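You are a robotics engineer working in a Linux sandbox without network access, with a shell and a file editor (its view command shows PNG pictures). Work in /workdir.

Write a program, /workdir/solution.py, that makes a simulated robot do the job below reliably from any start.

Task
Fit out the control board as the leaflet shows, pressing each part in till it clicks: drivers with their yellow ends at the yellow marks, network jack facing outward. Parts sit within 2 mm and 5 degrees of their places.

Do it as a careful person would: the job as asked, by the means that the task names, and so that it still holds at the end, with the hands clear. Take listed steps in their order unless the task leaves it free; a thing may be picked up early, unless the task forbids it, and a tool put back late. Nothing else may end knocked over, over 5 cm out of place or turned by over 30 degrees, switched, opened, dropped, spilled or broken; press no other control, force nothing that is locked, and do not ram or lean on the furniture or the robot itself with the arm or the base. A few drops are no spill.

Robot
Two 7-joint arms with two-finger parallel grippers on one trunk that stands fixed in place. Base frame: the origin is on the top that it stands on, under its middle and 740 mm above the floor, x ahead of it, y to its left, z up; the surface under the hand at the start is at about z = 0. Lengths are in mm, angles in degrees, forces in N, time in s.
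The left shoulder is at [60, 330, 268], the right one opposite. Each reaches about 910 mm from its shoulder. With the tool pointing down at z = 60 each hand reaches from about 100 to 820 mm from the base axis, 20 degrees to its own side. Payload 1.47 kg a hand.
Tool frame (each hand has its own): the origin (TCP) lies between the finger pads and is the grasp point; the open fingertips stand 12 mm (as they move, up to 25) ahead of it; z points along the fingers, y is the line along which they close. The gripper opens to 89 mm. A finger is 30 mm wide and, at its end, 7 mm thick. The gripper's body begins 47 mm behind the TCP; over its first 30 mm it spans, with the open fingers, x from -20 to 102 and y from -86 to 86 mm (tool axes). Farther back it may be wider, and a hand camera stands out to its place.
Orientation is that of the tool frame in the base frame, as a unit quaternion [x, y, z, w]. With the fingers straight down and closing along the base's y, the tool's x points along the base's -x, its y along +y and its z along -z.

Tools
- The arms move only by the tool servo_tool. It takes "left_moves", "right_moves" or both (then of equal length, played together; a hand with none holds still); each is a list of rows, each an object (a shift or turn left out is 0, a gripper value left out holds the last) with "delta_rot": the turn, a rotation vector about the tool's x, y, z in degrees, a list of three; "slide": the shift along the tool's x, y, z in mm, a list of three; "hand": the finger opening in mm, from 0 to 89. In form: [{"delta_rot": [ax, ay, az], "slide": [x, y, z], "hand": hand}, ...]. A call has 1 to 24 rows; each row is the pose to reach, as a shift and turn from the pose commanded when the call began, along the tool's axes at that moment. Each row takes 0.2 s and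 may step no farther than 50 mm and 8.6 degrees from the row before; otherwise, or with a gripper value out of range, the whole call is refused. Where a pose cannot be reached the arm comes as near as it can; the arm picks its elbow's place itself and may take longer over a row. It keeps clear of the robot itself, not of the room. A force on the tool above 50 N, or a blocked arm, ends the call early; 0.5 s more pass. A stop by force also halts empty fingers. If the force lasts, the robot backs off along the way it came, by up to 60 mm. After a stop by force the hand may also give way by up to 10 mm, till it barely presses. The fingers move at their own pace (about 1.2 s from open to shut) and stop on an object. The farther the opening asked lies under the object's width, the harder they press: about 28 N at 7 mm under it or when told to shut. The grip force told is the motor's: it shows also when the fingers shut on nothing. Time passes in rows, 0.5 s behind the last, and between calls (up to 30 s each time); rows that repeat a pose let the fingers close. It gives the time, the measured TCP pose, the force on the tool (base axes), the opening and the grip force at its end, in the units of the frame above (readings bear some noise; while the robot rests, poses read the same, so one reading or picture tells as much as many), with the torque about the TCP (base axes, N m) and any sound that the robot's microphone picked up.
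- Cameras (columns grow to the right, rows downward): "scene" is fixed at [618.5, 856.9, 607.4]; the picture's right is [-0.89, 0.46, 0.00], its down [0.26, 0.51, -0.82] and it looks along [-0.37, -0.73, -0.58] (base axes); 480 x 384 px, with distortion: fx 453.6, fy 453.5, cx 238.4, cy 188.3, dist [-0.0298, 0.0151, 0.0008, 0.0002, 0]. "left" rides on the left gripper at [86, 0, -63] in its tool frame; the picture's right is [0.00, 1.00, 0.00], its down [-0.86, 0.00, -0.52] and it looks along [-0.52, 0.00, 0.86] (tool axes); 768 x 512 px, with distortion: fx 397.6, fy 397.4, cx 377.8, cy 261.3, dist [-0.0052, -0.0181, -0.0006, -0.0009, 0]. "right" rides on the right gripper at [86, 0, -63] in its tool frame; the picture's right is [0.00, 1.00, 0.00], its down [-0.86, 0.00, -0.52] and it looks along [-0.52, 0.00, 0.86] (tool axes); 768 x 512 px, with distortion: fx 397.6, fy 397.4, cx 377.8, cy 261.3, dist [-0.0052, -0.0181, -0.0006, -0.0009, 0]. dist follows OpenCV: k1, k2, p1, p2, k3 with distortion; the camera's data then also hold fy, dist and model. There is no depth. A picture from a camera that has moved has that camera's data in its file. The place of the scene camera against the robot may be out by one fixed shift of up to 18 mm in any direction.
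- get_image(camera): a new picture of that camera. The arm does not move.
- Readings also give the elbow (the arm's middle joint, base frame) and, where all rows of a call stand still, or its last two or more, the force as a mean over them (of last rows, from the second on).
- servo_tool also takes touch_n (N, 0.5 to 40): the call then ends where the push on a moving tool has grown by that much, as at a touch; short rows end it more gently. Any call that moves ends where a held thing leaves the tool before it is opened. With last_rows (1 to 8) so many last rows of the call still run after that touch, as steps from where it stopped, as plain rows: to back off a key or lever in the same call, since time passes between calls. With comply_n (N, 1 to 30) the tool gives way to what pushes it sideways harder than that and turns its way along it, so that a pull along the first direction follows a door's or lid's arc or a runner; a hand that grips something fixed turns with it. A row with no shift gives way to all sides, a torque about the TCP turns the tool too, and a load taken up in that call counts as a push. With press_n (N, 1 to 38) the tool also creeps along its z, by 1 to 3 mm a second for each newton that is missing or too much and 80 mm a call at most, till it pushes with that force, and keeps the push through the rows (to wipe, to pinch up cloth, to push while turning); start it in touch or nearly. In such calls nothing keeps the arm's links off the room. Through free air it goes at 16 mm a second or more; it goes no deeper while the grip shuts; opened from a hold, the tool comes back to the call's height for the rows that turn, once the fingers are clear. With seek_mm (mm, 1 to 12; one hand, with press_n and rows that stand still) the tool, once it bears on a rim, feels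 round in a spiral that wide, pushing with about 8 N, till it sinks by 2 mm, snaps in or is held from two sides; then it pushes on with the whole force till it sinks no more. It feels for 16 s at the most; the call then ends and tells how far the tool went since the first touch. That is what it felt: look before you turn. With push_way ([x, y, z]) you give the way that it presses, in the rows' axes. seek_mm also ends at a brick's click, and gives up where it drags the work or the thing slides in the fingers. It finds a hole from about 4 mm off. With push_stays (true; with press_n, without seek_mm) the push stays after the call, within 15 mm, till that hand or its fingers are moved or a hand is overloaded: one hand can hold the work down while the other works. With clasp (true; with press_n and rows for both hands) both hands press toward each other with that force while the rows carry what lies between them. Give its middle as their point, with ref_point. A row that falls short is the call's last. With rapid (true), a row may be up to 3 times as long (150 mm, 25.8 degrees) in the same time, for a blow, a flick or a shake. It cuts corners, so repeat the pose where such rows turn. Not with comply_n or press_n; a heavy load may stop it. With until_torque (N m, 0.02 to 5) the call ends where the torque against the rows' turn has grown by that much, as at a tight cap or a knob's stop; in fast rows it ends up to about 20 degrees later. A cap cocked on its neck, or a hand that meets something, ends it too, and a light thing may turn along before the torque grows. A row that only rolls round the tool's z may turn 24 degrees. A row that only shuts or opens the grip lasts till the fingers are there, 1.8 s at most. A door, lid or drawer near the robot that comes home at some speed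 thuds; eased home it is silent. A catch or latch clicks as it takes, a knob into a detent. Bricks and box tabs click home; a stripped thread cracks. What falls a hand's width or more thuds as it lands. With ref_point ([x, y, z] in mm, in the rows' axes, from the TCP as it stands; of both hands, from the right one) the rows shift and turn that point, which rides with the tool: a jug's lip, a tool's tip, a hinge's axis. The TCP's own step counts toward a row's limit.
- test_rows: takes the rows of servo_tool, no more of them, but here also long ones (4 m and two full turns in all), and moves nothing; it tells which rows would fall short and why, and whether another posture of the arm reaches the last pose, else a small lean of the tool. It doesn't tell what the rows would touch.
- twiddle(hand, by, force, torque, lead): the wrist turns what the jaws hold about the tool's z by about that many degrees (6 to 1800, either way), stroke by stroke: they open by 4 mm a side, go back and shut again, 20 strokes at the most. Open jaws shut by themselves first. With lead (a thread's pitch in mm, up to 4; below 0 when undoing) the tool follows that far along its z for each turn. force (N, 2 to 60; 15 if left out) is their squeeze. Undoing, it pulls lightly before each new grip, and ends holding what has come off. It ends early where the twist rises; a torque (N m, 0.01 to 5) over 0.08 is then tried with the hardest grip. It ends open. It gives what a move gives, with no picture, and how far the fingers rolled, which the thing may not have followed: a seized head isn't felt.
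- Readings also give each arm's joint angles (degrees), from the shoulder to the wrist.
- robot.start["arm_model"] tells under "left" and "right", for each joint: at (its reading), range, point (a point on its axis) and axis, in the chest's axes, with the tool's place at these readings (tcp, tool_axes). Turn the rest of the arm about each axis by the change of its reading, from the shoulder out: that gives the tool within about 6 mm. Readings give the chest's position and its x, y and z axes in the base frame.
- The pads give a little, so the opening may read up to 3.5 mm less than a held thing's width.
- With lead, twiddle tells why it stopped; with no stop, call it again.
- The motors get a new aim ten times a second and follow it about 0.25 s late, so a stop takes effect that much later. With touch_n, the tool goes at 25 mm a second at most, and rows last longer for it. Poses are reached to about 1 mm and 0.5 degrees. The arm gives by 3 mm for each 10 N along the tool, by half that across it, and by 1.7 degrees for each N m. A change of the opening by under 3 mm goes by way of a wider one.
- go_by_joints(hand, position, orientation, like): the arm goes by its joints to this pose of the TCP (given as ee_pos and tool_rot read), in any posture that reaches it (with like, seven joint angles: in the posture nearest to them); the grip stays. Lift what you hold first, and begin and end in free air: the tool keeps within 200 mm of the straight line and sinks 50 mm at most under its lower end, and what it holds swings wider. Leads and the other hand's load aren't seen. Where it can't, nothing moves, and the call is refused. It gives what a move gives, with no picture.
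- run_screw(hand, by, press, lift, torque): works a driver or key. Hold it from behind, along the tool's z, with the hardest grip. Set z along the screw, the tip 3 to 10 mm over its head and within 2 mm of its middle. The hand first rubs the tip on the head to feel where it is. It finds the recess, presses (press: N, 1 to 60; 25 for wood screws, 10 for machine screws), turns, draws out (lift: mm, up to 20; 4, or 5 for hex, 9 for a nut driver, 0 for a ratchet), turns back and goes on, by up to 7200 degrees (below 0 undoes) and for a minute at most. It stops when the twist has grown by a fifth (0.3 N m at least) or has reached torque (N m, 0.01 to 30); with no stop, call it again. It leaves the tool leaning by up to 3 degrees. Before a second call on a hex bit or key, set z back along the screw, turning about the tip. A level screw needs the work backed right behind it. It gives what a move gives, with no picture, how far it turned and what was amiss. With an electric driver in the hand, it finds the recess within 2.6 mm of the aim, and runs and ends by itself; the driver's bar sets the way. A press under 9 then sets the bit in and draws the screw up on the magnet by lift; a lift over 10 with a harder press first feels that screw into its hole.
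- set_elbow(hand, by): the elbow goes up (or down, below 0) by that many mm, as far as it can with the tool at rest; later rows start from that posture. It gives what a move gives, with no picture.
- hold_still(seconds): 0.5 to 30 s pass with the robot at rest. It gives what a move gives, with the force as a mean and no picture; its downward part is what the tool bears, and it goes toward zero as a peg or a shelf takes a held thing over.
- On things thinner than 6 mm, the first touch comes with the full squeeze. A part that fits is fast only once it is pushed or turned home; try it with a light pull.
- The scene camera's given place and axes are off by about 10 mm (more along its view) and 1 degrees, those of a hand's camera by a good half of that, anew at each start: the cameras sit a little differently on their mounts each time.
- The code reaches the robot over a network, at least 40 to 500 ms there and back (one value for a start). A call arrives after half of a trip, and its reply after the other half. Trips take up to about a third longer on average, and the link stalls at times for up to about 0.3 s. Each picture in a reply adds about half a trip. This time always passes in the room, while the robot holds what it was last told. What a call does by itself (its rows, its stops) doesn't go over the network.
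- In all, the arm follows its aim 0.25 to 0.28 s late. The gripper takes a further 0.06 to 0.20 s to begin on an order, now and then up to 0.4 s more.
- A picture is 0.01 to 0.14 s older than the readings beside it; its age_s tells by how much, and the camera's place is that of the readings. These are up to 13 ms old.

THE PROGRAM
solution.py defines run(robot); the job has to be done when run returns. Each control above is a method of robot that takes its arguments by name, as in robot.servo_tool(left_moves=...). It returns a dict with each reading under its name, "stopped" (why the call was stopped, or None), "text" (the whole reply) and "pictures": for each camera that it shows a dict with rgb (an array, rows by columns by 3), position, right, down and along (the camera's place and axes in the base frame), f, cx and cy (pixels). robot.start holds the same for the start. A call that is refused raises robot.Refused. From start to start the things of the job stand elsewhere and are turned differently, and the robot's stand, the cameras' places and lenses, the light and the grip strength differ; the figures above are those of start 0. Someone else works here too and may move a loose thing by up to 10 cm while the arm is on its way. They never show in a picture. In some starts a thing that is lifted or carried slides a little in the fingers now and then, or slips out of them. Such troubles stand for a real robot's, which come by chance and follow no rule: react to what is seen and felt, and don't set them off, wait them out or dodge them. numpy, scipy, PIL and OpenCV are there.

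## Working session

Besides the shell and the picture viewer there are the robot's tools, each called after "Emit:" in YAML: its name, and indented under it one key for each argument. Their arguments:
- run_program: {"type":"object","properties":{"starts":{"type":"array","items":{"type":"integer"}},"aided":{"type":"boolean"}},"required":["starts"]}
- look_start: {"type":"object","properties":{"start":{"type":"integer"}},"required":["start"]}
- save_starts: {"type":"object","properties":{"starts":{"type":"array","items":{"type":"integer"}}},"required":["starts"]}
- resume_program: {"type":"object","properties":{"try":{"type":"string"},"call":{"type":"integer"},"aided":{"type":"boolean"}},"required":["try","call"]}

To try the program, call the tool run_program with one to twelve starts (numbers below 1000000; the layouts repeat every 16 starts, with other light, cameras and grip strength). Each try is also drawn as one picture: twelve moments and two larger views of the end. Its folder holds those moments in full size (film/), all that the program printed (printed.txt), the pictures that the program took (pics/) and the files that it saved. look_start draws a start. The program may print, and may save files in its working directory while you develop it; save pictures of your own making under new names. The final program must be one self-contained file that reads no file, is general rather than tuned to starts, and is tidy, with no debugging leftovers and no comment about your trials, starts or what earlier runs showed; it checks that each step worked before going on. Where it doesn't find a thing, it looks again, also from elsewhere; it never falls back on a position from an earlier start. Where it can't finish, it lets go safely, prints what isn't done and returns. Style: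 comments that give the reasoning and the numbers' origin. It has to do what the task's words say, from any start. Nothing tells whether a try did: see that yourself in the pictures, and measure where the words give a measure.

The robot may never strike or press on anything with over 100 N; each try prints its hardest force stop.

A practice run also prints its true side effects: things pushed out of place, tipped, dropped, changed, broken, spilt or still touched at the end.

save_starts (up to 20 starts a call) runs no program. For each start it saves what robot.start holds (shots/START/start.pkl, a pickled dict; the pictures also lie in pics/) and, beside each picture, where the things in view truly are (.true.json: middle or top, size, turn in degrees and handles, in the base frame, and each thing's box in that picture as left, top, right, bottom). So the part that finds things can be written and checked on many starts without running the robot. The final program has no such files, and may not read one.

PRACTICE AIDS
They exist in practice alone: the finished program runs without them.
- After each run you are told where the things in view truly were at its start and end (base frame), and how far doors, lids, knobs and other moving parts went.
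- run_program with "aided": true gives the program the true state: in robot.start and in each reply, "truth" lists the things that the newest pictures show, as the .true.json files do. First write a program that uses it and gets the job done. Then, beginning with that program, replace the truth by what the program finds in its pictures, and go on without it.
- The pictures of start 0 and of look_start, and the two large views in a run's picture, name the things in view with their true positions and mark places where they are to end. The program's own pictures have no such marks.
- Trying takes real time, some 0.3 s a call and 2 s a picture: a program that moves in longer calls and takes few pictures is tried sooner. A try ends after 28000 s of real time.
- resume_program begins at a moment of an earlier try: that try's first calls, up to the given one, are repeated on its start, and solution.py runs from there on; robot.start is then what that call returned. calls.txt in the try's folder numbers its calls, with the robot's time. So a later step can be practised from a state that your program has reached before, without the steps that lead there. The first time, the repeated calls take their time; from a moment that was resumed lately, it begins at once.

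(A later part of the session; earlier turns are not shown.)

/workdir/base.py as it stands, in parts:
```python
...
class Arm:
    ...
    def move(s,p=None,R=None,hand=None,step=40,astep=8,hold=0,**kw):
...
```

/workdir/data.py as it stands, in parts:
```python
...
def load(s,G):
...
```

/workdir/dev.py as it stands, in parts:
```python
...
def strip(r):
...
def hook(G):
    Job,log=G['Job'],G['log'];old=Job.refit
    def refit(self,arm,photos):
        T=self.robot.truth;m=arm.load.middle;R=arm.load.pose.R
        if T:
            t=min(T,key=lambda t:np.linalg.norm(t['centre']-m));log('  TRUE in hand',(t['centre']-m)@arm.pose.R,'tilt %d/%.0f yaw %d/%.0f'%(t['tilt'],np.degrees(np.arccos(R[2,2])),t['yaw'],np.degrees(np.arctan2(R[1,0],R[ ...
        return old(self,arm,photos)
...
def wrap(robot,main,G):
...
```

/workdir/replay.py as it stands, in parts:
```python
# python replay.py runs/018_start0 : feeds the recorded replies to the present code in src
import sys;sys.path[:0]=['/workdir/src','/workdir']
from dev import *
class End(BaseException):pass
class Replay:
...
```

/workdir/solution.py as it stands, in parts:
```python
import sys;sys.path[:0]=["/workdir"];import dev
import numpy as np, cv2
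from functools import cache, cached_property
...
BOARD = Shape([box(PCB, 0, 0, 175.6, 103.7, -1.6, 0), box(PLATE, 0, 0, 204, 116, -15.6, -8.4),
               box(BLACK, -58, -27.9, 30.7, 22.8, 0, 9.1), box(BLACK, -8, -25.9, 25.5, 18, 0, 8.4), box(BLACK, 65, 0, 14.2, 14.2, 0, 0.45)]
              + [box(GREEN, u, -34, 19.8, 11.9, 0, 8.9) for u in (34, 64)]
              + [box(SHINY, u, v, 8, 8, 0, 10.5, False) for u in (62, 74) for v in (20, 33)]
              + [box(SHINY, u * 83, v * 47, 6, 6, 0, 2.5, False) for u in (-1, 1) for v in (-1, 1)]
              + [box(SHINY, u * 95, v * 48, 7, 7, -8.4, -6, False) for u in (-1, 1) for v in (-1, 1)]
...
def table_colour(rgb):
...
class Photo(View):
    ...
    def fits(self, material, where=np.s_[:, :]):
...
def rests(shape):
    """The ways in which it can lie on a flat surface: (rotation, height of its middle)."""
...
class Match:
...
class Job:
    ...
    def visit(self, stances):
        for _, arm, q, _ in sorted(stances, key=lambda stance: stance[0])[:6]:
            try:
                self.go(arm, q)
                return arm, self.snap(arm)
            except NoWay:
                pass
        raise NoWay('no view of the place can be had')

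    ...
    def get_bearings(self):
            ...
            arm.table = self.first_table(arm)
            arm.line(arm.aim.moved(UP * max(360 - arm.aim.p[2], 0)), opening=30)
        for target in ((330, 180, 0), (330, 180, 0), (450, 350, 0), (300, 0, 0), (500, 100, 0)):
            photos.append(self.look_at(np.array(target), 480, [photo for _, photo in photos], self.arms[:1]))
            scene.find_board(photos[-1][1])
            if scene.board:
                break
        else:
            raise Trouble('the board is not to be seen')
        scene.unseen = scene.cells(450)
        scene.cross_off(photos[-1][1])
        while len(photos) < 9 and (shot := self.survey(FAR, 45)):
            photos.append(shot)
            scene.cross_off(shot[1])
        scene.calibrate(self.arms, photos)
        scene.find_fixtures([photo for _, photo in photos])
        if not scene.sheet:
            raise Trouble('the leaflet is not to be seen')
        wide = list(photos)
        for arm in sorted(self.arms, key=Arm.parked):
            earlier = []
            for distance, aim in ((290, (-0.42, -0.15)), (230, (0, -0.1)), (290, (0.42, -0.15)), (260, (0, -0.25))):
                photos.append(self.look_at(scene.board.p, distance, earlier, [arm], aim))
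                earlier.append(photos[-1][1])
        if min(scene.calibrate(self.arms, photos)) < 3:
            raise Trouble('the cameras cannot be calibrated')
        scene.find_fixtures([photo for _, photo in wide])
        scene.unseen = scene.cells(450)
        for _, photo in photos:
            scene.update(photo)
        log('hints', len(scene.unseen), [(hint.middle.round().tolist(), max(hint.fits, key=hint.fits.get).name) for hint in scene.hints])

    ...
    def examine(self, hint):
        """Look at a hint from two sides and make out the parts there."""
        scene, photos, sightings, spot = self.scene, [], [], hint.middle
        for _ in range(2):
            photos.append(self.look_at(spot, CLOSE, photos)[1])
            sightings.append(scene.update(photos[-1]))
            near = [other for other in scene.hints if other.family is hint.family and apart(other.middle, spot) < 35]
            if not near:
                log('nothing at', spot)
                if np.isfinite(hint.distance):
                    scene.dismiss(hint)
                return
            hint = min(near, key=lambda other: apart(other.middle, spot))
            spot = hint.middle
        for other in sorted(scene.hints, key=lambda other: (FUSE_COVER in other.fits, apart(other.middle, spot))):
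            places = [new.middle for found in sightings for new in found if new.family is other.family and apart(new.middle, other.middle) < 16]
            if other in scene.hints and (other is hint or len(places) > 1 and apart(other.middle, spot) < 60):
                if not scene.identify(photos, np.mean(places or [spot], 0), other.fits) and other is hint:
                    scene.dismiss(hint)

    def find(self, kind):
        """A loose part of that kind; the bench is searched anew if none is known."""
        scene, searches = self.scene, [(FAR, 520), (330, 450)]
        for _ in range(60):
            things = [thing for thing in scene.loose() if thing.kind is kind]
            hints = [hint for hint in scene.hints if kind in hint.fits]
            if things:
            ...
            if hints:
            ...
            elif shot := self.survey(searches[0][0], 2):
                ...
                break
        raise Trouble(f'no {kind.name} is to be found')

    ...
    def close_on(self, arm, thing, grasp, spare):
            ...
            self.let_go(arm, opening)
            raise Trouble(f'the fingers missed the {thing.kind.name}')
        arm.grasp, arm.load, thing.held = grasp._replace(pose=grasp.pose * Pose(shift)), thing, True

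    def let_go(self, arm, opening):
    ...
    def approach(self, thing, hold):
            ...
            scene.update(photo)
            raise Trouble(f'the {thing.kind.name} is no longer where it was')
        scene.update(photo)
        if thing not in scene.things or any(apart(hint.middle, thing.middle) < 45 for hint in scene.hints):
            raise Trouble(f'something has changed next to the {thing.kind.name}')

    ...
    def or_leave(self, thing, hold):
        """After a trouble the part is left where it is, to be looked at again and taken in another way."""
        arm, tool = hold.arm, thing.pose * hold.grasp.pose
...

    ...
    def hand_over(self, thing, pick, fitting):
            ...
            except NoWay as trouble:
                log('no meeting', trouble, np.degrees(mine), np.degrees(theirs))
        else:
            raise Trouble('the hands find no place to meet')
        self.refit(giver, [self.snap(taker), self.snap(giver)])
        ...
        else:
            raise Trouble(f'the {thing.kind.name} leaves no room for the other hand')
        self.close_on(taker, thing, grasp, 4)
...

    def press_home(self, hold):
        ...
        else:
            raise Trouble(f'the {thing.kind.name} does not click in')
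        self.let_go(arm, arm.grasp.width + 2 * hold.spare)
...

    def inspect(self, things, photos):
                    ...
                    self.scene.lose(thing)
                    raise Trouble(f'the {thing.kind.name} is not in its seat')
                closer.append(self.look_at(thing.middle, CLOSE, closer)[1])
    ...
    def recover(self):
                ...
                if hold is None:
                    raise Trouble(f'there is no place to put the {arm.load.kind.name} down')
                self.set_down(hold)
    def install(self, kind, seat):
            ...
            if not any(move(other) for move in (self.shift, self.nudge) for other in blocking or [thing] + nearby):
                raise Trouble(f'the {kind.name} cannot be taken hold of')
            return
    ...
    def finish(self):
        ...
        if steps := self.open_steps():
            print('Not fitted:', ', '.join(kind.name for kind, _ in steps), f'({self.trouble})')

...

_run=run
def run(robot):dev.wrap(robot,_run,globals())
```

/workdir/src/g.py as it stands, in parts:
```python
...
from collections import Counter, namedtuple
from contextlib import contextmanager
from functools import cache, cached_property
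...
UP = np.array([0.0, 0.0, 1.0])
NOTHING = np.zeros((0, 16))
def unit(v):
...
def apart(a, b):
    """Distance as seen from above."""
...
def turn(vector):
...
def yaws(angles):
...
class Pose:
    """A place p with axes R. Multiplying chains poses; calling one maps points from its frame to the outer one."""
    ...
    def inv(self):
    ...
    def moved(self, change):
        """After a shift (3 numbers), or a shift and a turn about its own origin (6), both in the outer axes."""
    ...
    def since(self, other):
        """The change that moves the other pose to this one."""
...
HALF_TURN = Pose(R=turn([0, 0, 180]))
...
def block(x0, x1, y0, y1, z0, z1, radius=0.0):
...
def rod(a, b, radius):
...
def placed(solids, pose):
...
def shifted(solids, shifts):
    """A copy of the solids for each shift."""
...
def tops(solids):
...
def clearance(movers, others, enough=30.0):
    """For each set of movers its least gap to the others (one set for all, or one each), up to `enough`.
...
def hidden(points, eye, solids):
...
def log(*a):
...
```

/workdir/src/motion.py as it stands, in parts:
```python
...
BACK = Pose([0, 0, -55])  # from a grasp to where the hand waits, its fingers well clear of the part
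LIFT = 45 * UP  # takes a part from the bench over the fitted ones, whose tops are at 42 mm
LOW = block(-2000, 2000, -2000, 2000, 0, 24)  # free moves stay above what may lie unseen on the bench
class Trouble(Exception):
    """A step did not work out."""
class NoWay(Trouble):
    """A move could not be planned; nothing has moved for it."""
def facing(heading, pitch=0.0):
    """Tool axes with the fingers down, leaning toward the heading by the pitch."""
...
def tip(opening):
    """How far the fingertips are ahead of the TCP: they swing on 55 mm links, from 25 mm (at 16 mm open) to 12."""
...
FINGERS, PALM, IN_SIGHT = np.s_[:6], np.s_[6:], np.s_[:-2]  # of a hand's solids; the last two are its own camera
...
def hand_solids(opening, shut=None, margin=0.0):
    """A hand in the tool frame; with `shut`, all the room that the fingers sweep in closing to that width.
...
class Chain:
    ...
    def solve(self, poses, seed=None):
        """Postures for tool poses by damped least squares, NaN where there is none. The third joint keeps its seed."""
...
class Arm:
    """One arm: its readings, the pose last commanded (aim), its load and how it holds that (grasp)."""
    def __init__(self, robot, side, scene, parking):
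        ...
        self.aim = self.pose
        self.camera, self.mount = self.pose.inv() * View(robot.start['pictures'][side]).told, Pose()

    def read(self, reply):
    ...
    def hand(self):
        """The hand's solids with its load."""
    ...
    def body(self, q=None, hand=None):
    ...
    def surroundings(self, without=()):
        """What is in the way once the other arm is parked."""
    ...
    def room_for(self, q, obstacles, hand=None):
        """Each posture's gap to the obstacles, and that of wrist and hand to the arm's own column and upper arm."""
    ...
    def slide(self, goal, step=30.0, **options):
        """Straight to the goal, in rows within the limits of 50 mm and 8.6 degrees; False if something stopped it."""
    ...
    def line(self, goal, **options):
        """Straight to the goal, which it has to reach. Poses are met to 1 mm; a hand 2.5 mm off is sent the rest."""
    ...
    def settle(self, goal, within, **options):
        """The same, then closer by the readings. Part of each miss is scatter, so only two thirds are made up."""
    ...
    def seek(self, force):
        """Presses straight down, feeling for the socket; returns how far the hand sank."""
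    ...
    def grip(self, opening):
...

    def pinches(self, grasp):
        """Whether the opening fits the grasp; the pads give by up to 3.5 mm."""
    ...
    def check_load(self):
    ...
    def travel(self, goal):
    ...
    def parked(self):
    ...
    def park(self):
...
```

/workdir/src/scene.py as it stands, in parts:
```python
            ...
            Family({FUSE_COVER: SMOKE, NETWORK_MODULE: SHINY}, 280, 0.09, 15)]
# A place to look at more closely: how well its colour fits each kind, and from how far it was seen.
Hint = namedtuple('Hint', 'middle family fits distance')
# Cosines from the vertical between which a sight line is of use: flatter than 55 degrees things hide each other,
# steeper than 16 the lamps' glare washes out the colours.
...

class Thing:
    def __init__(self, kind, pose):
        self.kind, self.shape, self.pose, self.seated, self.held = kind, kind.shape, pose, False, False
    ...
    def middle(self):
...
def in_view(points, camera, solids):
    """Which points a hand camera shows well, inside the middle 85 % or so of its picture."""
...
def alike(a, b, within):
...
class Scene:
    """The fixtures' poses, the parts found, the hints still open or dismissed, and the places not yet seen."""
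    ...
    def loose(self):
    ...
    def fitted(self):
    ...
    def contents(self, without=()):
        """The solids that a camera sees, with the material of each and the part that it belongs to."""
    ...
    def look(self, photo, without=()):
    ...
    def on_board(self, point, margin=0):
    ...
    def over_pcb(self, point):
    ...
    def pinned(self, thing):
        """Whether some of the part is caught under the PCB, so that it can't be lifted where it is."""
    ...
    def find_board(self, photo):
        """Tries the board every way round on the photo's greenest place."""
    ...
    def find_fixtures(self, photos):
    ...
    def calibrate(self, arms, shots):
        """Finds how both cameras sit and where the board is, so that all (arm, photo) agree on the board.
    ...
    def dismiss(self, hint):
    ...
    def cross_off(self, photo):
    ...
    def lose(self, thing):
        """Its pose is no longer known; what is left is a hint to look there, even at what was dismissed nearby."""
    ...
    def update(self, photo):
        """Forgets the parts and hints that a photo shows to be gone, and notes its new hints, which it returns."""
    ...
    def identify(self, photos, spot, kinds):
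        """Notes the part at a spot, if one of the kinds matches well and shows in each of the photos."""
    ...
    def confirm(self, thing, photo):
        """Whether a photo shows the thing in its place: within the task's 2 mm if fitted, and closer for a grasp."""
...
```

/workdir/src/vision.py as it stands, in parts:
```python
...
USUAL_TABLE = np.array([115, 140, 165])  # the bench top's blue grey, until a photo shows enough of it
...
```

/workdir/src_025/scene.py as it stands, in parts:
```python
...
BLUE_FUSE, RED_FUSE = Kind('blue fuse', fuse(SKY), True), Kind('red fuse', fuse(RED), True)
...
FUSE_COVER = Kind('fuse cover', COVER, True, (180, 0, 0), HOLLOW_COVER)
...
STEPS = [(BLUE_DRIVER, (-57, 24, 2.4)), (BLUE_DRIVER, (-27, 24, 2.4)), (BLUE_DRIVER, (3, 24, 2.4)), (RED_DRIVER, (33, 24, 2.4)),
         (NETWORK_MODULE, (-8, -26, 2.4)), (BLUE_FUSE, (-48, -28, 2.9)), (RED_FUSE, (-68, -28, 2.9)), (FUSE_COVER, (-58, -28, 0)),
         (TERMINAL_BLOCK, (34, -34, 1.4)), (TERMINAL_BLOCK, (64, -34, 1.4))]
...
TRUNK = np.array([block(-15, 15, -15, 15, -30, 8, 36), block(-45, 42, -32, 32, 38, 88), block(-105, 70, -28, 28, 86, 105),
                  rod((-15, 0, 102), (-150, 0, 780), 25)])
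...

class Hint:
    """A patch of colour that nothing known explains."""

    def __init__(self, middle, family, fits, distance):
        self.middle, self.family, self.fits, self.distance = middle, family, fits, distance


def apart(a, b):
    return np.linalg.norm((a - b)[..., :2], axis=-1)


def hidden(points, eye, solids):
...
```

```bash
cd /workdir && python - <<'E'
s=open('src/scene.py').read()
s=s.replace('''# A place to look at more closely: how well its colour fits each kind, and from how far it was seen.
Hint = namedtuple('Hint', 'middle family fits distance')
''','')
s=s.replace('''class Thing:
    def __init__''','''class Hint:
    """A place to look at more closely, with how well its colour fits each kind and from how far it was seen."""

    def __init__(self, middle, family, fits, distance):
        self.middle, self.family, self.fits, self.distance = middle, family, fits, distance


class Thing:
    """A part whose pose is known."""

    def __init__''')
open('src/scene.py','w').write(s)
E
cat > src/plan.py <<'E'
from scene import *

# ---------------------------------------------------------------------------------------------------------------------
# Planning. Ways of doing a thing are compared by costs: about 1 for each notable drawback, such as a shallow bite.
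# ---------------------------------------------------------------------------------------------------------------------

# The tool's pose in the part's frame; the width between the pads, their area of contact (mm2), how deep the part lies
# between them, and how far that contact is off the part's axis. Grasps of one sort differ little.
Grasp = namedtuple('Grasp', 'pose width area bite lever sort')
# A grasp on a part in a place, with the fingers' spare room a side, the arm and its posture, and a level slide.
Hold = namedtuple('Hold', 'cost grasp place spare arm q way', defaults=(None, None, np.zeros(3)))
Plan = namedtuple('Plan', 'cost pick fitting')
LEANS = (0, -7, 7, -15, 15, -25, 25, -35, 35, -45, 45)
SPARES = {2.0: 2.0, 3.0: 0.7, 4.0: 0.2, 5.0: 0.0}  # their costs; the hand meets a pose to about 1 mm
SIDES = (Pose(), HALF_TURN)  # the same grasp, with the camera on the one side or the other


@cache
def thickness(shape, axis):
    """Points on a 0.5 mm grid across an axis, and at each the part's two ends along the axis."""
    across = np.delete(range(3), axis)
    grid = np.array(list(product(*(np.arange(shape.lo[:, k].min() + 0.25, shape.hi[:, k].max(), 0.5) for k in across))))
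    inside = ((grid[:, None] > shape.lo[:, across]) & (grid[:, None] < shape.hi[:, across])).all(2)
    grid, inside = grid[inside.any(1)], inside[inside.any(1)]
    return (np.insert(grid, axis, 0, 1), np.where(inside, shape.lo[:, axis], np.inf).min(1),
            np.where(inside, shape.hi[:, axis], -np.inf).max(1))


def pinches(shape, axis, z, offset, depths):
    """Grasps that close along an axis, the fingers pointing along z, set aside by an offset, their tips at depths."""
    cells, lo, hi = thickness(shape, axis)
    y = np.eye(3)[axis]
    x = np.cross(y, z)
    origin = (shape.middle @ x + offset) * x
    # The pads stop on the thickest spot that they cover or nearly cover, and touch what is within 0.8 mm of it.
    inside = np.minimum(15 - np.abs((cells - origin) @ x), depths[:, None] - cells @ z)
    low, high = np.where(inside > -0.7, lo, np.inf).min(1), np.where(inside > -0.7, hi, -np.inf).max(1)
    touched = (inside > 0) & (lo < low[:, None] + 0.8) & (hi > high[:, None] - 0.8)
    bites, areas = (inside * touched).max(1), touched.sum(1) / 4
    for k in np.flatnonzero((bites > 1.6) & (areas > 7.5)):  # less would be lost in the errors of eye and hand
        width = round(high[k] - low[k], 1)
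        pose = Pose(origin + (low[k] + high[k]) / 2 * y + (depths[k] - tip(max(width, 16))) * z, np.c_[x, y, z])
        lever = np.linalg.norm(cells[touched[k], :2].mean(0))
        yield Grasp(pose, width, areas[k], bites[k], lever, (axis, *z.round(2), round(offset / 8)))


def grasps(shape, pose, leans=LEANS, across=1.5, along=1.5):
    """The ways to take a part that lies so from within 50 degrees of above, the fingers 0.6 mm over its floor."""
    down, floor = -pose.R[2], pose(shape.corners)[:, 2].min() + 0.6
    for axis, y in enumerate(np.eye(3)):
        if abs(down @ y) > 0.75:
            continue
        for z in turn(np.outer(leans, y)) @ unit(down - (down @ y) * y):
            if down @ z <= 0.64:
                continue
            x, nearest = np.cross(y, z), (shape.corners @ z).min()
            offsets = np.arange(15 + np.ptp(shape.corners @ x) / 2 - 3, 2, -across)  # down to 3 mm of overlap
            for offset in np.r_[0, offsets, -offsets]:
                lowest = (pose((shape.middle @ x + offset) * x + shape.middle * y)[2] - 15 * abs(down @ x)
                          - (shape.bulk[12 + axis] + 12) * abs(down @ y))  # the fingers' lowest corner at depth 0
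                deepest = min((lowest - floor) / (down @ z), nearest + 14)
                if deepest > nearest + 1.6:
                    yield from pinches(shape, axis, z, offset, np.arange(deepest, nearest + 1.6, -along))


def tilt(tool):
    return np.degrees(np.arccos(np.clip(-tool.R[2, 2], -1, 1)))


def strain(q):
    """The cost of postures: a forearm rolled aside, an elbow or a wrist nearly straight."""
    return (0.3 * np.abs(q[..., 4]) + 2 * np.maximum(np.radians(75) - q[..., 3], 0)
            + 3 * np.maximum(np.radians(22) - q[..., 5], 0))


def pick_cost(grasp, lean):
    return 15 / min(grasp.area, 100) + 4 / min(grasp.bite, 8) + 0.025 * lean + 0.1 * abs(grasp.sort[-1])


def press_cost(grasp, lean):
    """Pressing asks more of a grasp than carrying, and would twist a part that is held off its axis."""
    return 60 / min(grasp.area, 140) + 8 / min(grasp.bite, 10) + 0.08 * lean + 0.2 * grasp.lever


def best(items):
    return min(filter(None, items), key=lambda item: item.cost, default=None)


def best_of_each(items, sort):
    """The cheapest item of each sort, in the order of their costs."""
    chosen = {}
    for item in sorted(items, key=lambda item: item.cost):
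        chosen.setdefault(sort(item), item)
    return list(chosen.values())


def hand_gaps(givers, taker, givers_part=FINGERS, takers_part=FINGERS):
    """The room between two hands on one part, each opened as far as it needs to come or go."""
    theirs = np.array([placed(hand_solids(grasp.width + 7, grasp.width)[givers_part], grasp.pose) for grasp in givers])
    return clearance(theirs, placed(hand_solids(taker.width + 8, taker.width)[takers_part], taker.pose), 6.0)


class Planner:
    def __init__(self, scene, arms):
        self.scene, self.arms, self.failures = scene, arms, []

    def fingered(self, options, thing, rating, sink=0.0):
        """For each (place, grasp) the hold with the most spare room, or None if the fingers have not 0.7 mm to spare.

        `sink` is how much lower they may come while pressing.
        """
        tools = [place * grasp.pose for place, grasp in options]
        obstacles = self.scene.obstacles([thing], fine=True)[1:]  # the grasps themselves keep off the bench
        todo, holds = np.array([k for k, tool in enumerate(tools) if tilt(tool) < 51], int), [None] * len(options)
        for spare, cost in SPARES.items():
            if not len(todo):
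                break
            hands = (hand_solids(options[k][1].width + 2 * spare, options[k][1].width, 0.5 * spare - 1) for k in todo)
            fingers = np.array([placed(hand[FINGERS], tools[k].moved(-sink * UP)) for hand, k in zip(hands, todo)])
            todo = todo[clearance(fingers, obstacles, 1.0) > 0.7]
            for k in todo:
                place, grasp = options[k]
                holds[k] = Hold(cost + rating(grasp, tilt(tools[k])), grasp, place, spare)
        return holds

    def reached(self, arm, holds, side, thing):
        """Each hold with the arm's posture, or None unless the arm gets there and away with 6 mm to spare."""
        if not holds:
            return []
        holds = [hold._replace(grasp=hold.grasp._replace(pose=hold.grasp.pose * side), arm=arm) for hold in holds]
        tools, obstacles = [hold.place * hold.grasp.pose for hold in holds], arm.surroundings([thing])
        palm = hand_solids(max(hold.grasp.width + 2 * hold.spare for hold in holds))[PALM]
        q = arm.chain.solve(tools)
        room = arm.room_for(q, obstacles, palm)
        for away in (lambda k: tools[k] * BACK, lambda k: tools[k].moved(holds[k].way + LIFT),
                     lambda k: tools[k].moved(holds[k].way)):
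            todo = np.flatnonzero(room > 6)
            if len(todo):
                postures = arm.chain.solve([away(k) for k in todo], q[todo])
                room[todo] = np.minimum(room[todo], arm.room_for(postures, obstacles, palm))
        todo, found = np.flatnonzero(room > 6), [None] * len(holds)
        if len(todo):
            # The robot itself may refuse to come within 35 mm of the other arm's column and shoulder.
            crowded = clearance(arm.chain.solids(q[todo], palm), arm.other.body(arm.other.parking)[:3], 40.0) < 35
            for k, cost in zip(todo, strain(q[todo]) + 15 / room[todo] - 0.5 + 3 * crowded):
                found[k] = holds[k]._replace(cost=holds[k].cost + cost + self.grudge(arm, tools[k]), q=q[k])
        return found

    def reached_by_any(self, holds, thing):
        return [hold for arm, side in product(self.arms, SIDES) for hold in self.reached(arm, holds, side, thing) if hold]

    def grudge(self, arm, tool):
        """What has failed is tried again only for lack of a better way."""
        return 2.0 * sum(who is arm and apart(old.p, tool.p) < 30 and np.abs(old.R - tool.R).max() < 0.2
                         for who, old in self.failures)

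    def picks(self, thing):
        """The holds on a part where it lies; for a pinned one, with the best slide that the fingers can follow."""
        options = [(thing.pose, grasp) for grasp in grasps(thing.shape, thing.pose)]
        holds = list(filter(None, self.fingered(options, thing, pick_cost)))
        if not holds or not self.scene.pinned(thing):
            return holds
        fingers = np.array([placed(hand_solids(hold.grasp.width)[FINGERS], hold.place * hold.grasp.pose) for hold in holds])
        obstacles, todo, found = self.scene.obstacles([thing], fine=True)[1:], np.arange(len(holds)), []
        for cost, way in self.exits(thing)[:8]:
            free = todo
            for shift in np.linspace(0, way, int(np.linalg.norm(way) / 4) + 2):
                free = free[clearance(fingers[free] + np.pad(shift, (0, 13)), obstacles, 1.0) > 0.7]
            found += [holds[k]._replace(cost=holds[k].cost + cost, way=way) for k in free]
            todo = np.setdiff1d(todo, free)
        return found

    def exits(self, thing):
        """(cost, shift) of the straight, level slides that take a pinned part 4 mm clear of the PCB, best first."""
        board, bulk = placed(BOARD.solids, self.scene.board), placed(thing.shape.bulk, thing.pose)
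        others = np.vstack([self.scene.obstacles([thing, BOARD], fine=True)[1:], board[2:]])
        steps, ways = np.arange(0, 200, 2.0), []
        for direction in yaws(range(0, 360, 5))[:, 0]:
            bulks = shifted(bulk, np.outer(steps, direction))
            end = np.argmax(clearance(bulks, board[:1], 5.0) > 4)
            room = clearance(bulks[:end + 1], others, 4.0)
            if room.min() > min(room[0] - 0.3, 0.7):  # it may be touching something to begin with
                ways.append((steps[end] / 100 + 1 - room.mean() / 4, direction * steps[end]))
        return sorted(ways, key=lambda way: way[0])

    def direct(self, thing, seat, picks):
        """The best plan with one grasp for both, firm and upright enough to press with."""
        options = [(pick, way) for pick in picks for way in thing.kind.turns
                   if pick.grasp.area > 25 and tilt(seat * pick.grasp.pose) < 27]
        fittings = self.fingered([(seat * way, pick.grasp) for pick, way in options], thing, press_cost, sink=1.5)
        pairs = [Plan(pick.cost + fitting.cost, pick, fitting) for (pick, _), fitting in zip(options, fittings) if fitting]
        pairs = best_of_each(pairs, lambda pair: (pair.pick.grasp.sort, pair.fitting.place.R[0, 0]))
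        plans = []
        for arm, side in product(self.arms, SIDES):  # the arm that is already out is preferred
            both = zip(self.reached(arm, [pair.pick for pair in pairs], side, thing),
                       self.reached(arm, [pair.fitting for pair in pairs], side, thing))
            plans += [Plan(pick.cost + fitting.cost + 0.2 * arm.parked(), pick, fitting)
                      for pick, fitting in both if pick and fitting]
        return best(plans)

    def handover(self, thing, seat, picks):
        """The best plan in which one hand picks the part up by a side or its pins and the other takes it by its top."""
        picks = best_of_each([pick for pick in picks if pick.grasp.pose.R[2, 2] > -0.6],
                             lambda pick: (pick.grasp.sort, round(pick.grasp.pose.inv().p[0], 1)))
        if not picks:
            return None
        options = [(seat * way, grasp) for grasp in grasps(thing.shape, seat, leans=[0], across=6, along=0.8)
                   if grasp.area > 40 and grasp.bite > 4 and grasp.lever < 4 for way in thing.kind.turns]
        pairs = []
        for fitting in filter(None, self.fingered(options, thing, press_cost, sink=1.5)):
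            gaps = hand_gaps([pick.grasp for pick in picks], fitting.grasp)
            pairs += [Plan(pick.cost + fitting.cost, pick, fitting) for pick, gap in zip(picks, gaps) if gap > 0.6]
        pairs = best_of_each(pairs, lambda pair: (pair.pick.grasp.sort[:-1], pair.fitting.grasp.sort[0],
                                                  pair.fitting.place.R[0, 0]))
        plans = []
        for arm in self.arms:
            givers = [self.reached(arm, [pair.pick for pair in pairs], side, thing) for side in SIDES]
            takers = [self.reached(arm.other, [pair.fitting for pair in pairs], side, thing) for side in SIDES]
            for pick, fitting in (both for one, other in product(givers, takers) for both in zip(one, other)):
                if pick and fitting and all(hand_gaps([pick.grasp], fitting.grasp, *parts)[0] > 5
                                            for parts in ((PALM, np.s_[:]), (np.s_[:], PALM))):
                    plans.append(Plan(pick.cost + fitting.cost + 2, pick, fitting))  # 2 for the handover itself
        # Finding a place to meet is slow, so it is done once for each way that the hands stand to each other.
        plans = best_of_each(plans, lambda plan: (
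            plan.pick.arm, *(plan.pick.grasp.pose.R.T @ plan.fitting.grasp.pose.R).round(2).ravel()))
        found = []
        for cost, pick, fitting in plans[:16]:
            if not found or cost < best(found).cost:
                found += [Plan(cost + more, pick, fitting) for more, _, _ in islice(self.meetings(pick, fitting, thing), 1)]
        return best(found)

    def meetings(self, pick, fitting, thing):
        """(cost, giver's posture, taker's posture) for passing a part, best first.

        They are drawn round the way in which each hand leans from its own side, low over bare bench so that a part
        that slips does not go far. Either hand must be able to back off with 22 mm to spare.
        """
        giver, taker, chance, n = pick.arm, fitting.arm, np.random.default_rng(0), 1500
        a, b = pick.grasp.pose.R[:, 2], fitting.grasp.pose.R[:, 2]
        toward = unit(taker.chain.points[0] - giver.chain.points[0])
        level = Rotation.align_vectors([-UP, toward], [a + b, a - b])[0].as_matrix()
        spots = self.free_spots(self.scene.board.p, [thing])[:80]
        R = yaws(chance.uniform(-110, 110, n)) @ turn(chance.normal(size=(n, 3)) * [20, 20, 0]) @ level
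        p = spots[chance.integers(len(spots), size=n)] + chance.uniform(60, 150, n)[:, None] * UP
        places, obstacles = list(map(Pose, p, R)), np.vstack([self.scene.obstacles([thing]), LOW])
        qa, qb = (hold.arm.chain.solve([place * hold.grasp.pose for place in places]) for hold in (pick, fitting))
        costs = strain(qa) + strain(qb) + (p[:, 2] - 60) / 200
        for k in np.argsort(costs)[:min(200, np.isfinite(costs).sum())]:
            sweeps = [np.vstack([q, hold.arm.chain.solve([places[k] * hold.grasp.pose * BACK], q)])
                      for hold, q in ((pick, qa[k]), (fitting, qb[k]))]
            rooms = (arm.room_for(mine, np.vstack([obstacles, arm.other.body(theirs[0], NOTHING)]), hand_solids(40))
                     for arm, mine, theirs in ((giver, *sweeps), (taker, *sweeps[::-1])))
            if all(room.min() > 22 for room in rooms):
                yield costs[k], qa[k], qb[k]

    def fitting(self, thing, seat):
        """The best plan, or None if the part can't be fitted from where it lies. Below 8, no handover does better."""
        picks = self.picks(thing)
        plan = self.direct(thing, seat, picks)
        if plan is None or plan.cost > 8:
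            plan = best([plan, self.handover(thing, seat, picks)])
        log('plan', thing.kind.name, plan and (round(plan[0], 1), show(plan[1]), show(plan[2])))
        return plan

    def free_spots(self, near, without):
        """Places with 100 mm of bare bench, first those that are near and where both arms work with ease."""
        spots = self.scene.cells(420) * [1, 1, 0]
        posts = shifted(block(-15, 15, -15, 15, 0, 100, 35), spots)
        spots = spots[clearance(posts, self.scene.obstacles(without)[1:], 5.0) > 0]
        reach = np.array([apart(spots, arm.chain.points[0]) for arm in self.arms])
        return spots[np.argsort(apart(spots, near) + 5 * np.abs(reach - np.clip(reach, 260, 560)).sum(0))]

    def set_down(self, arm, thing, grasp):
        """The best hold that puts a part on a free spot, so that it rests or else just as it hangs; or None."""
        shape, spots = thing.shape, self.free_spots(thing.middle, [])[:8]
        hanging = facing(0) @ grasp.pose.R.T
        for ways in (rests(shape), [(hanging, -((shape.corners - shape.middle) @ hanging[2]).min())]):
            options = [(Pose(spot + (height + 0.6) * UP, yaw @ R) * Pose(-shape.middle), grasp)
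                       for R, height in ways for spot in spots for yaw in yaws(range(0, 360, 30))]
            holds = list(filter(None, self.fingered(options, thing, lambda _, lean: 0.03 * lean)))
            if holds := list(filter(None, self.reached(arm, holds, Pose(), thing))):
                return min(holds, key=lambda hold: hold.cost + 0.2 * apart(spots, hold.place(shape.middle)).argmin())
        return None

    def shifting(self, thing):
        """(pick, set-down) that takes a part to a free spot, or None.

        A part pinned far in is only slid to the PCB's rim, where a better grasp has room; it has no set-down.
        """
        picks = self.reached_by_any(best_of_each(self.picks(thing), lambda pick: pick.grasp.sort), thing)
        for pick in sorted(picks, key=lambda pick: pick.cost)[:10]:
            inside = [shift for shift in np.linspace(0, pick.way, 50)
                      if np.linalg.norm(shift) > 5 and self.scene.over_pcb(thing.middle + shift)]
            if inside:
                log('drag', thing.kind.name, show(pick), inside[-1])
                return pick._replace(way=inside[-1]), None
            if set_down := self.set_down(pick.arm, thing, pick.grasp):
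                log('shift', thing.kind.name, show(pick), show(set_down))
                return pick, set_down
        return None

    def nudging(self, thing):
        """A push with the shut fingers that takes a part to where there is more room round it, or None."""
        obstacles = self.scene.obstacles([thing], fine=True)
        obstacles = obstacles[tops(obstacles) > thing.floor + 0.8]
        bulk, post = placed(thing.shape.bulk, thing.pose), rod(thing.middle, thing.middle + 110 * UP, 0)[None]
        holds = []
        # Either a finger's back (8 mm off the TCP) or both fingers' sides (15 mm) push, 1 mm over the part's floor.
        for heading, lean, (roll, front) in product(range(0, 360, 15), (0, 20, 35), ((0, 8), (90, 15))):
            edge = Pose([*thing.middle[:2], thing.floor + 1], self.scene.board.R @ facing(heading) @ turn([lean, 0, 0]))
            tool = edge * Pose([0, -front, -tip(16)], turn([0, 0, roll]))
            fingers = placed(hand_solids(0)[FINGERS], tool)
            steps = np.outer(np.arange(0, 120, 2), unit(edge.R[:, 1] * [1, 1, 0]))
            behind = steps[np.argmax(clearance(shifted(fingers, -steps), bulk, 3.0) > 2)]
            part_gaps = clearance(shifted(bulk, steps), obstacles, 2.0)
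            finger_gaps = clearance(shifted(fingers, steps - behind), obstacles, 2.0)
            free = np.cumprod((part_gaps > min(part_gaps[0] - 0.3, 0.5)) & (finger_gaps > 0.7))
            room = clearance(shifted(post, steps), obstacles, 70.0) * free
            if room.max() > room[0] + 3:
                grasp = Grasp(thing.pose.inv() * tool.moved(-behind), 0, 0, 0, 0, None)
                cost = 0.02 * lean + roll / 90 - room.max() / 20
                holds.append(Hold(cost, grasp, thing.pose, 0, way=steps[room.argmax()]))
        return best(self.reached_by_any(holds, thing))
#DEV


def show(hold):
    g = hold.grasp
    return '%s c%.1f w%.1f a%.0f b%.1f lev%.1f sp%.0f tilt%.0f tcp%s q%s %s' % (hold.arm.side[0], hold.cost, g.width, g.area, g.bite, g.lever, hold.spare, tilt(hold.place * g.pose), g.pose.p.round(1), np.degrees(hold.q).round(), hold.way.round() if hold.way.any() else '')
E
cat > src/job.py <<'E'
from plan import *

# ---------------------------------------------------------------------------------------------------------------------
# Looking
# ---------------------------------------------------------------------------------------------------------------------

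CLOSE, FAR = 190, 440  # camera distances: half a millimetre a pixel for locating, and about one for searching
Stance = namedtuple('Stance', 'cost arm q camera')


class Lookout:
    """Takes the hand cameras where they are needed. One arm works at a time while the other is parked."""

    def __init__(self, robot, scene, arms):
        self.robot, self.scene, self.arms = robot, scene, arms
        for arm in arms:
            arm.table = USUAL_TABLE
            for camera in ('scene', arm.other.side, arm.side):
                arm.table = table_colour(robot.start['pictures'][camera]['rgb'], arm.table)

    def photo(self, arm):
        picture = self.robot.get_image(camera=arm.side)['pictures'][arm.side]
        arm.table = table_colour(picture['rgb'], arm.table)
        mine, theirs = hand_solids(round(arm.opening))[IN_SIGHT], hand_solids(round(arm.other.opening))
        return Photo(picture, arm.mount, arm.table, np.vstack([TRUNK, arm.body(hand=mine), arm.other.body(hand=theirs)]))

    @staticmethod
    def blockers(stance):
        """What of the robot would be before the camera."""
        arm = stance.arm
        return np.vstack([TRUNK, arm.body(stance.q, arm.hand()[IN_SIGHT]), arm.other.body(arm.other.parking)])

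    def stances(self, arms, targets, distances, pitches, heading_step, aim=(0, 0)):
        """Free postures that show a target at a place of the picture (aim, as tangents); the cost is the way there."""
        found, turns = [], [facing(heading, pitch) for heading in range(0, 360, heading_step) for pitch in pitches]
        for arm in arms:
            tools = [Pose(target - R @ arm.camera(distance * unit([*aim, 1])), R)
                     for target in targets for distance in distances for R in turns]
            q = arm.chain.solve(tools)
            room = arm.room_for(q, np.vstack([arm.surroundings(), LOW]))
            costs = strain(q) + 0.3 * np.abs(q - arm.q).max(1) + 0.6 * (not arm.other.parked())
            found += [Stance(costs[k], arm, q[k], tools[k] * arm.camera) for k in np.flatnonzero(room > 12)]
        return found

    def visit(self, stances):
        """(arm, photo) from the best stance to which there is a way."""
        for stance in sorted(stances, key=lambda stance: stance.cost)[:6]:
            try:
                stance.arm.go(stance.q)
            except NoWay:
                continue
            return stance.arm, self.photo(stance.arm)
        raise NoWay('no view of the place can be had')

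    def look_at(self, target, distance, earlier=(), arms=None, aim=(0, 0)):
        """(arm, photo) of a place: unhidden, and at best 32 degrees off the vertical, so that top and sides show,
        and 48 degrees away from the earlier photos, so that together they give the depth."""
        stances, solids = [], self.scene.contents()[0]
        for stance in self.stances(arms or self.arms, [target], (distance, 1.35 * distance), (-25, -10, 0, 12), 15, aim):
            way, far = unit(stance.camera.p - target), np.linalg.norm(stance.camera.p - target)
            likeness = max((way @ unit(photo.pose.p - target) for photo in earlier), default=0)
            slant, nearest = np.degrees(np.arccos([way[2], min(likeness, 1)]))
            cost = 0.05 * abs(slant - 32) + 0.1 * max(48 - nearest, 0) + 3 * far / distance
            stances.append(stance._replace(cost=stance.cost + cost))
        ring = target + np.array([[9 * np.cos(a), 9 * np.sin(a), -4] for a in np.arange(8) * np.pi / 4])
        return self.visit([stance._replace(cost=stance.cost + 3 * hidden(ring, stance.camera.p, solids).mean()
                                           + 9 * hidden(ring, stance.camera.p, self.blockers(stance)).mean())
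                           for stance in sorted(stances, key=lambda stance: stance.cost)[:80]])

    def survey(self, distance, least):
        """(arm, photo) that shows the most unseen cells, a cost of 1 counting as 12; None if none shows `least`."""
        unseen, solids = self.scene.unseen, self.scene.contents()[0]
        if len(unseen) < least:
            return None
        stances = self.stances(self.arms, unseen[::len(unseen) // 12 + 1], [distance], (-15, 0), 30)
        stances.sort(key=lambda stance: 12 * stance.cost - in_view(unseen, stance.camera, NOTHING).sum())
        gains = [in_view(unseen, stance.camera, np.vstack([solids, self.blockers(stance)])).sum()
                 for stance in stances[:150]]
        log('survey', len(unseen), max(gains, default=0))
        stances = [stance._replace(cost=12 * stance.cost - gain) for stance, gain in zip(stances, gains) if gain >= least]
        return self.visit(stances) if stances else None

    def get_bearings(self):
        """Finds board, leaflet and rack, calibrates the cameras, and gathers hints of the parts."""
        scene, shots = self.scene, []
        for arm in self.arms:  # high over the leaflet, and with the fingers near enough to pass through tight places
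            arm.line(arm.aim.moved(UP * max(360 - arm.aim.p[2], 0)), opening=30)
        # From 480 mm a photo takes in about 900 by 600 mm; these aims cover what both hands can reach.
        for target in ((330, 180, 0), (330, 180, 0), (450, 350, 0), (300, 0, 0), (500, 100, 0)):
            shots.append(self.look_at(np.array(target), 480, [photo for _, photo in shots], self.arms[:1]))
            scene.find_board(shots[-1][1])
            if scene.board:
                break
        else:
            raise Trouble('the board is not to be seen')
        scene.unseen = scene.cells(450)
        scene.cross_off(shots[-1][1])
        while len(shots) < 9 and (shot := self.survey(FAR, 45)):
            shots.append(shot)
            scene.cross_off(shot[1])
        wide = [photo for _, photo in shots]
        scene.calibrate(self.arms, shots)
        scene.find_fixtures(wide)
        if not scene.sheet:
            raise Trouble('the leaflet is not to be seen')
        # Now the hands may come low. Only with the board off the picture's middle do a camera's turns come apart.
        for arm in sorted(self.arms, key=Arm.parked):
            earlier = []
            for distance, aim in ((290, (-0.42, -0.15)), (230, (0, -0.1)), (290, (0.42, -0.15)), (260, (0, -0.25))):
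                shots.append(self.look_at(scene.board.p, distance, earlier, [arm], aim))
                earlier.append(shots[-1][1])
        if min(scene.calibrate(self.arms, shots)) < 3:
            raise Trouble('the cameras cannot be calibrated')
        scene.find_fixtures(wide)
        scene.unseen = scene.cells(450)
        for _, photo in shots:
            scene.update(photo)
        log('hints', len(scene.unseen), [(hint.middle.round().tolist(), max(hint.fits, key=hint.fits.get).name) for hint in scene.hints])

    def examine(self, hint):
        """Looks at a hint from two sides, and makes out its part and the neighbours that both photos show."""
        scene, photos, sightings = self.scene, [], []
        for _ in range(2):
            photos.append(self.look_at(hint.middle, CLOSE, photos)[1])
            sightings += scene.update(photos[-1])
            near = [other for other in scene.hints if alike(other, hint, 35)]
            if not near:
                log('nothing at', hint.middle)
                if np.isfinite(hint.distance):  # it was a trick of the light, which would come again
                    scene.dismiss(hint)
                return
            hint = min(near, key=lambda other: apart(other.middle, hint.middle))
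        # Coloured parts go first, as their grey pieces give hints of their own.
        for other in sorted(scene.hints, key=lambda other: (FUSE_COVER in other.fits, apart(other.middle, hint.middle))):
            places = [new.middle for new in sightings if alike(new, other, 16)]
            if other in scene.hints and (other is hint or (len(places) > 1 and apart(other.middle, hint.middle) < 60)):
                if not scene.identify(photos, np.mean(places or [hint.middle], 0), other.fits) and other is hint:
                    scene.dismiss(hint)

    def examine_all(self, matters):
        """Examines the hints for whose place `matters` holds."""
        for _ in range(6):
            if hints := [hint for hint in self.scene.hints if matters(hint.middle)]:
                self.examine(hints[0])

    def find(self, kind):
        """A loose part of a kind. With no hint left, what is unseen is searched, then everything again from nearer."""
        scene, distance = self.scene, FAR
        for _ in range(60):
            things = [thing for thing in scene.loose() if thing.kind is kind]
            hints = [hint for hint in scene.hints if kind in hint.fits]
            if things:
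                return min(things, key=lambda thing: apart(thing.middle, scene.board.p))
            if hints:
                self.examine(max(hints, key=lambda hint: 2 * hint.fits[kind] - max(hint.fits.values())))
            elif shot := self.survey(distance, 2):
                scene.update(shot[1])
            elif distance == FAR:
                distance, scene.unseen, scene.dismissed = 0.75 * FAR, scene.cells(450), []
            else:
                break
        raise Trouble(f'no {kind.name} is to be found')

    def inspect(self, things, photos):
        """A fitted part that neither these photos nor two close ones show in its seat counts as loose again."""
        for thing in things:
            closer = []
            while not any(self.scene.confirm(thing, photo) for photo in closer[-1:] or photos):
                if len(closer) == 2:
                    self.scene.lose(thing)
                    raise Trouble(f'the {thing.kind.name} is not in its seat')
                closer.append(self.look_at(thing.middle, CLOSE, closer)[1])
            photos = photos + closer

    def check_board(self):
        """Looks over all that is fitted, but for the fuses once the cover hides them."""
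        things = self.scene.fitted()
        if any(thing.kind is FUSE_COVER for thing in things):
            things = [thing for thing in things if thing.kind not in (BLUE_FUSE, RED_FUSE)]
        self.inspect(things, [self.look_at(self.scene.board.p, 1.3 * CLOSE)[1]])


# ---------------------------------------------------------------------------------------------------------------------
# The job
# ---------------------------------------------------------------------------------------------------------------------

# Joint angles at which each arm is off the bench's middle, the leaflet and the other arm's way.
PARKS = {'left': (40, 0, -95, 90, 0, 90, 0), 'right': (35, -38, 0, 123, 0, 95, 0)}
TOUCH = 8  # N: far over the readings' noise of 1 N, yet harmless to a part
PRESS = 20  # N: a part clicks at under 10, and the pads, which squeeze with 28, hold this much
DRAG = 14  # N: over what a pinned part needs to slide; more would be forcing it
RISKY = 9.5  # a plan that costs more is put off if the part can be brought to a better place
ATTEMPTS = 14  # for each step, counting the moves that only prepare it


class Job:
    def __init__(self, robot):
        self.robot, self.scene, self.trouble = robot, Scene(), None
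        self.arms = [Arm(robot, side, self.scene, parking) for side, parking in PARKS.items()]
        self.arms[0].other, self.arms[1].other = self.arms[::-1]
        self.planner, self.lookout = Planner(self.scene, self.arms), Lookout(robot, self.scene, self.arms)

    # Taking hold and letting go

    def close_on(self, arm, thing, grasp, spare):
        """From the waiting pose the hand opens, goes in and takes hold, most exactly where bite or room are scant."""
        tool, opening = thing.pose * grasp.pose, grasp.width + 2 * spare
        arm.settle(tool * Pose([0, 0, -24]), 1.0, opening=opening)
        try:
            arm.settle(tool, 0.35 if grasp.bite < 7 or spare < 4 else 0.8, touch_n=TOUCH)
        except Trouble:
            if np.linalg.norm(arm.pose.p - tool.p) > 1.5:  # a touch on the bench at the very end does no harm
                raise
        miss = (tool.inv() * arm.pose).p * [1, 0, 1]  # along y the fingers centre the part
        arm.grip(grasp.width - 8)  # 7 mm under the width give the full squeeze
        log('closed', arm.side, arm.opening, grasp.width, miss, arm.force)
        if not arm.pinches(grasp):
            arm.let_go(opening)
            raise Trouble(f'the fingers missed the {thing.kind.name}')
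        arm.grasp, arm.load, thing.held = grasp._replace(pose=grasp.pose * Pose(miss)), thing, True

    def approach(self, thing, hold):
        """Goes to the waiting pose, and makes sure that nobody has moved the part or put another next to it."""
        arm, scene = hold.arm, self.scene
        arm.go(arm.chain.solve([thing.pose * hold.grasp.pose * BACK], hold.q)[0])
        photo = self.lookout.photo(arm)
        if not scene.confirm(thing, photo):
            scene.lose(thing)
            scene.update(photo)
            raise Trouble(f'the {thing.kind.name} is no longer where it was')
        scene.update(photo)
        if thing not in scene.things or any(apart(hint.middle, thing.middle) < 45 for hint in scene.hints):
            raise Trouble(f'something has changed next to the {thing.kind.name}')

    @contextmanager
    def or_leave(self, thing, hold):
        """After a trouble the part is left where it is, to be looked at again and taken in another way."""
        arm, tool = hold.arm, thing.pose * hold.grasp.pose
        try:
            yield
        except Trouble:
            self.planner.failures.append((arm, tool))
            self.scene.lose(thing)
            if arm.load:
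                arm.let_go(hold.grasp.width + 2 * hold.spare)
            raise

    def take(self, thing, hold):
        """Takes hold of a part where it lies, and slides it along the hold's way."""
        arm = hold.arm
        self.approach(thing, hold)
        with self.or_leave(thing, hold):
            self.close_on(arm, thing, hold.grasp, hold.spare)
            if hold.way.any():
                arm.line(arm.aim.moved(hold.way), step=3, touch_n=DRAG)
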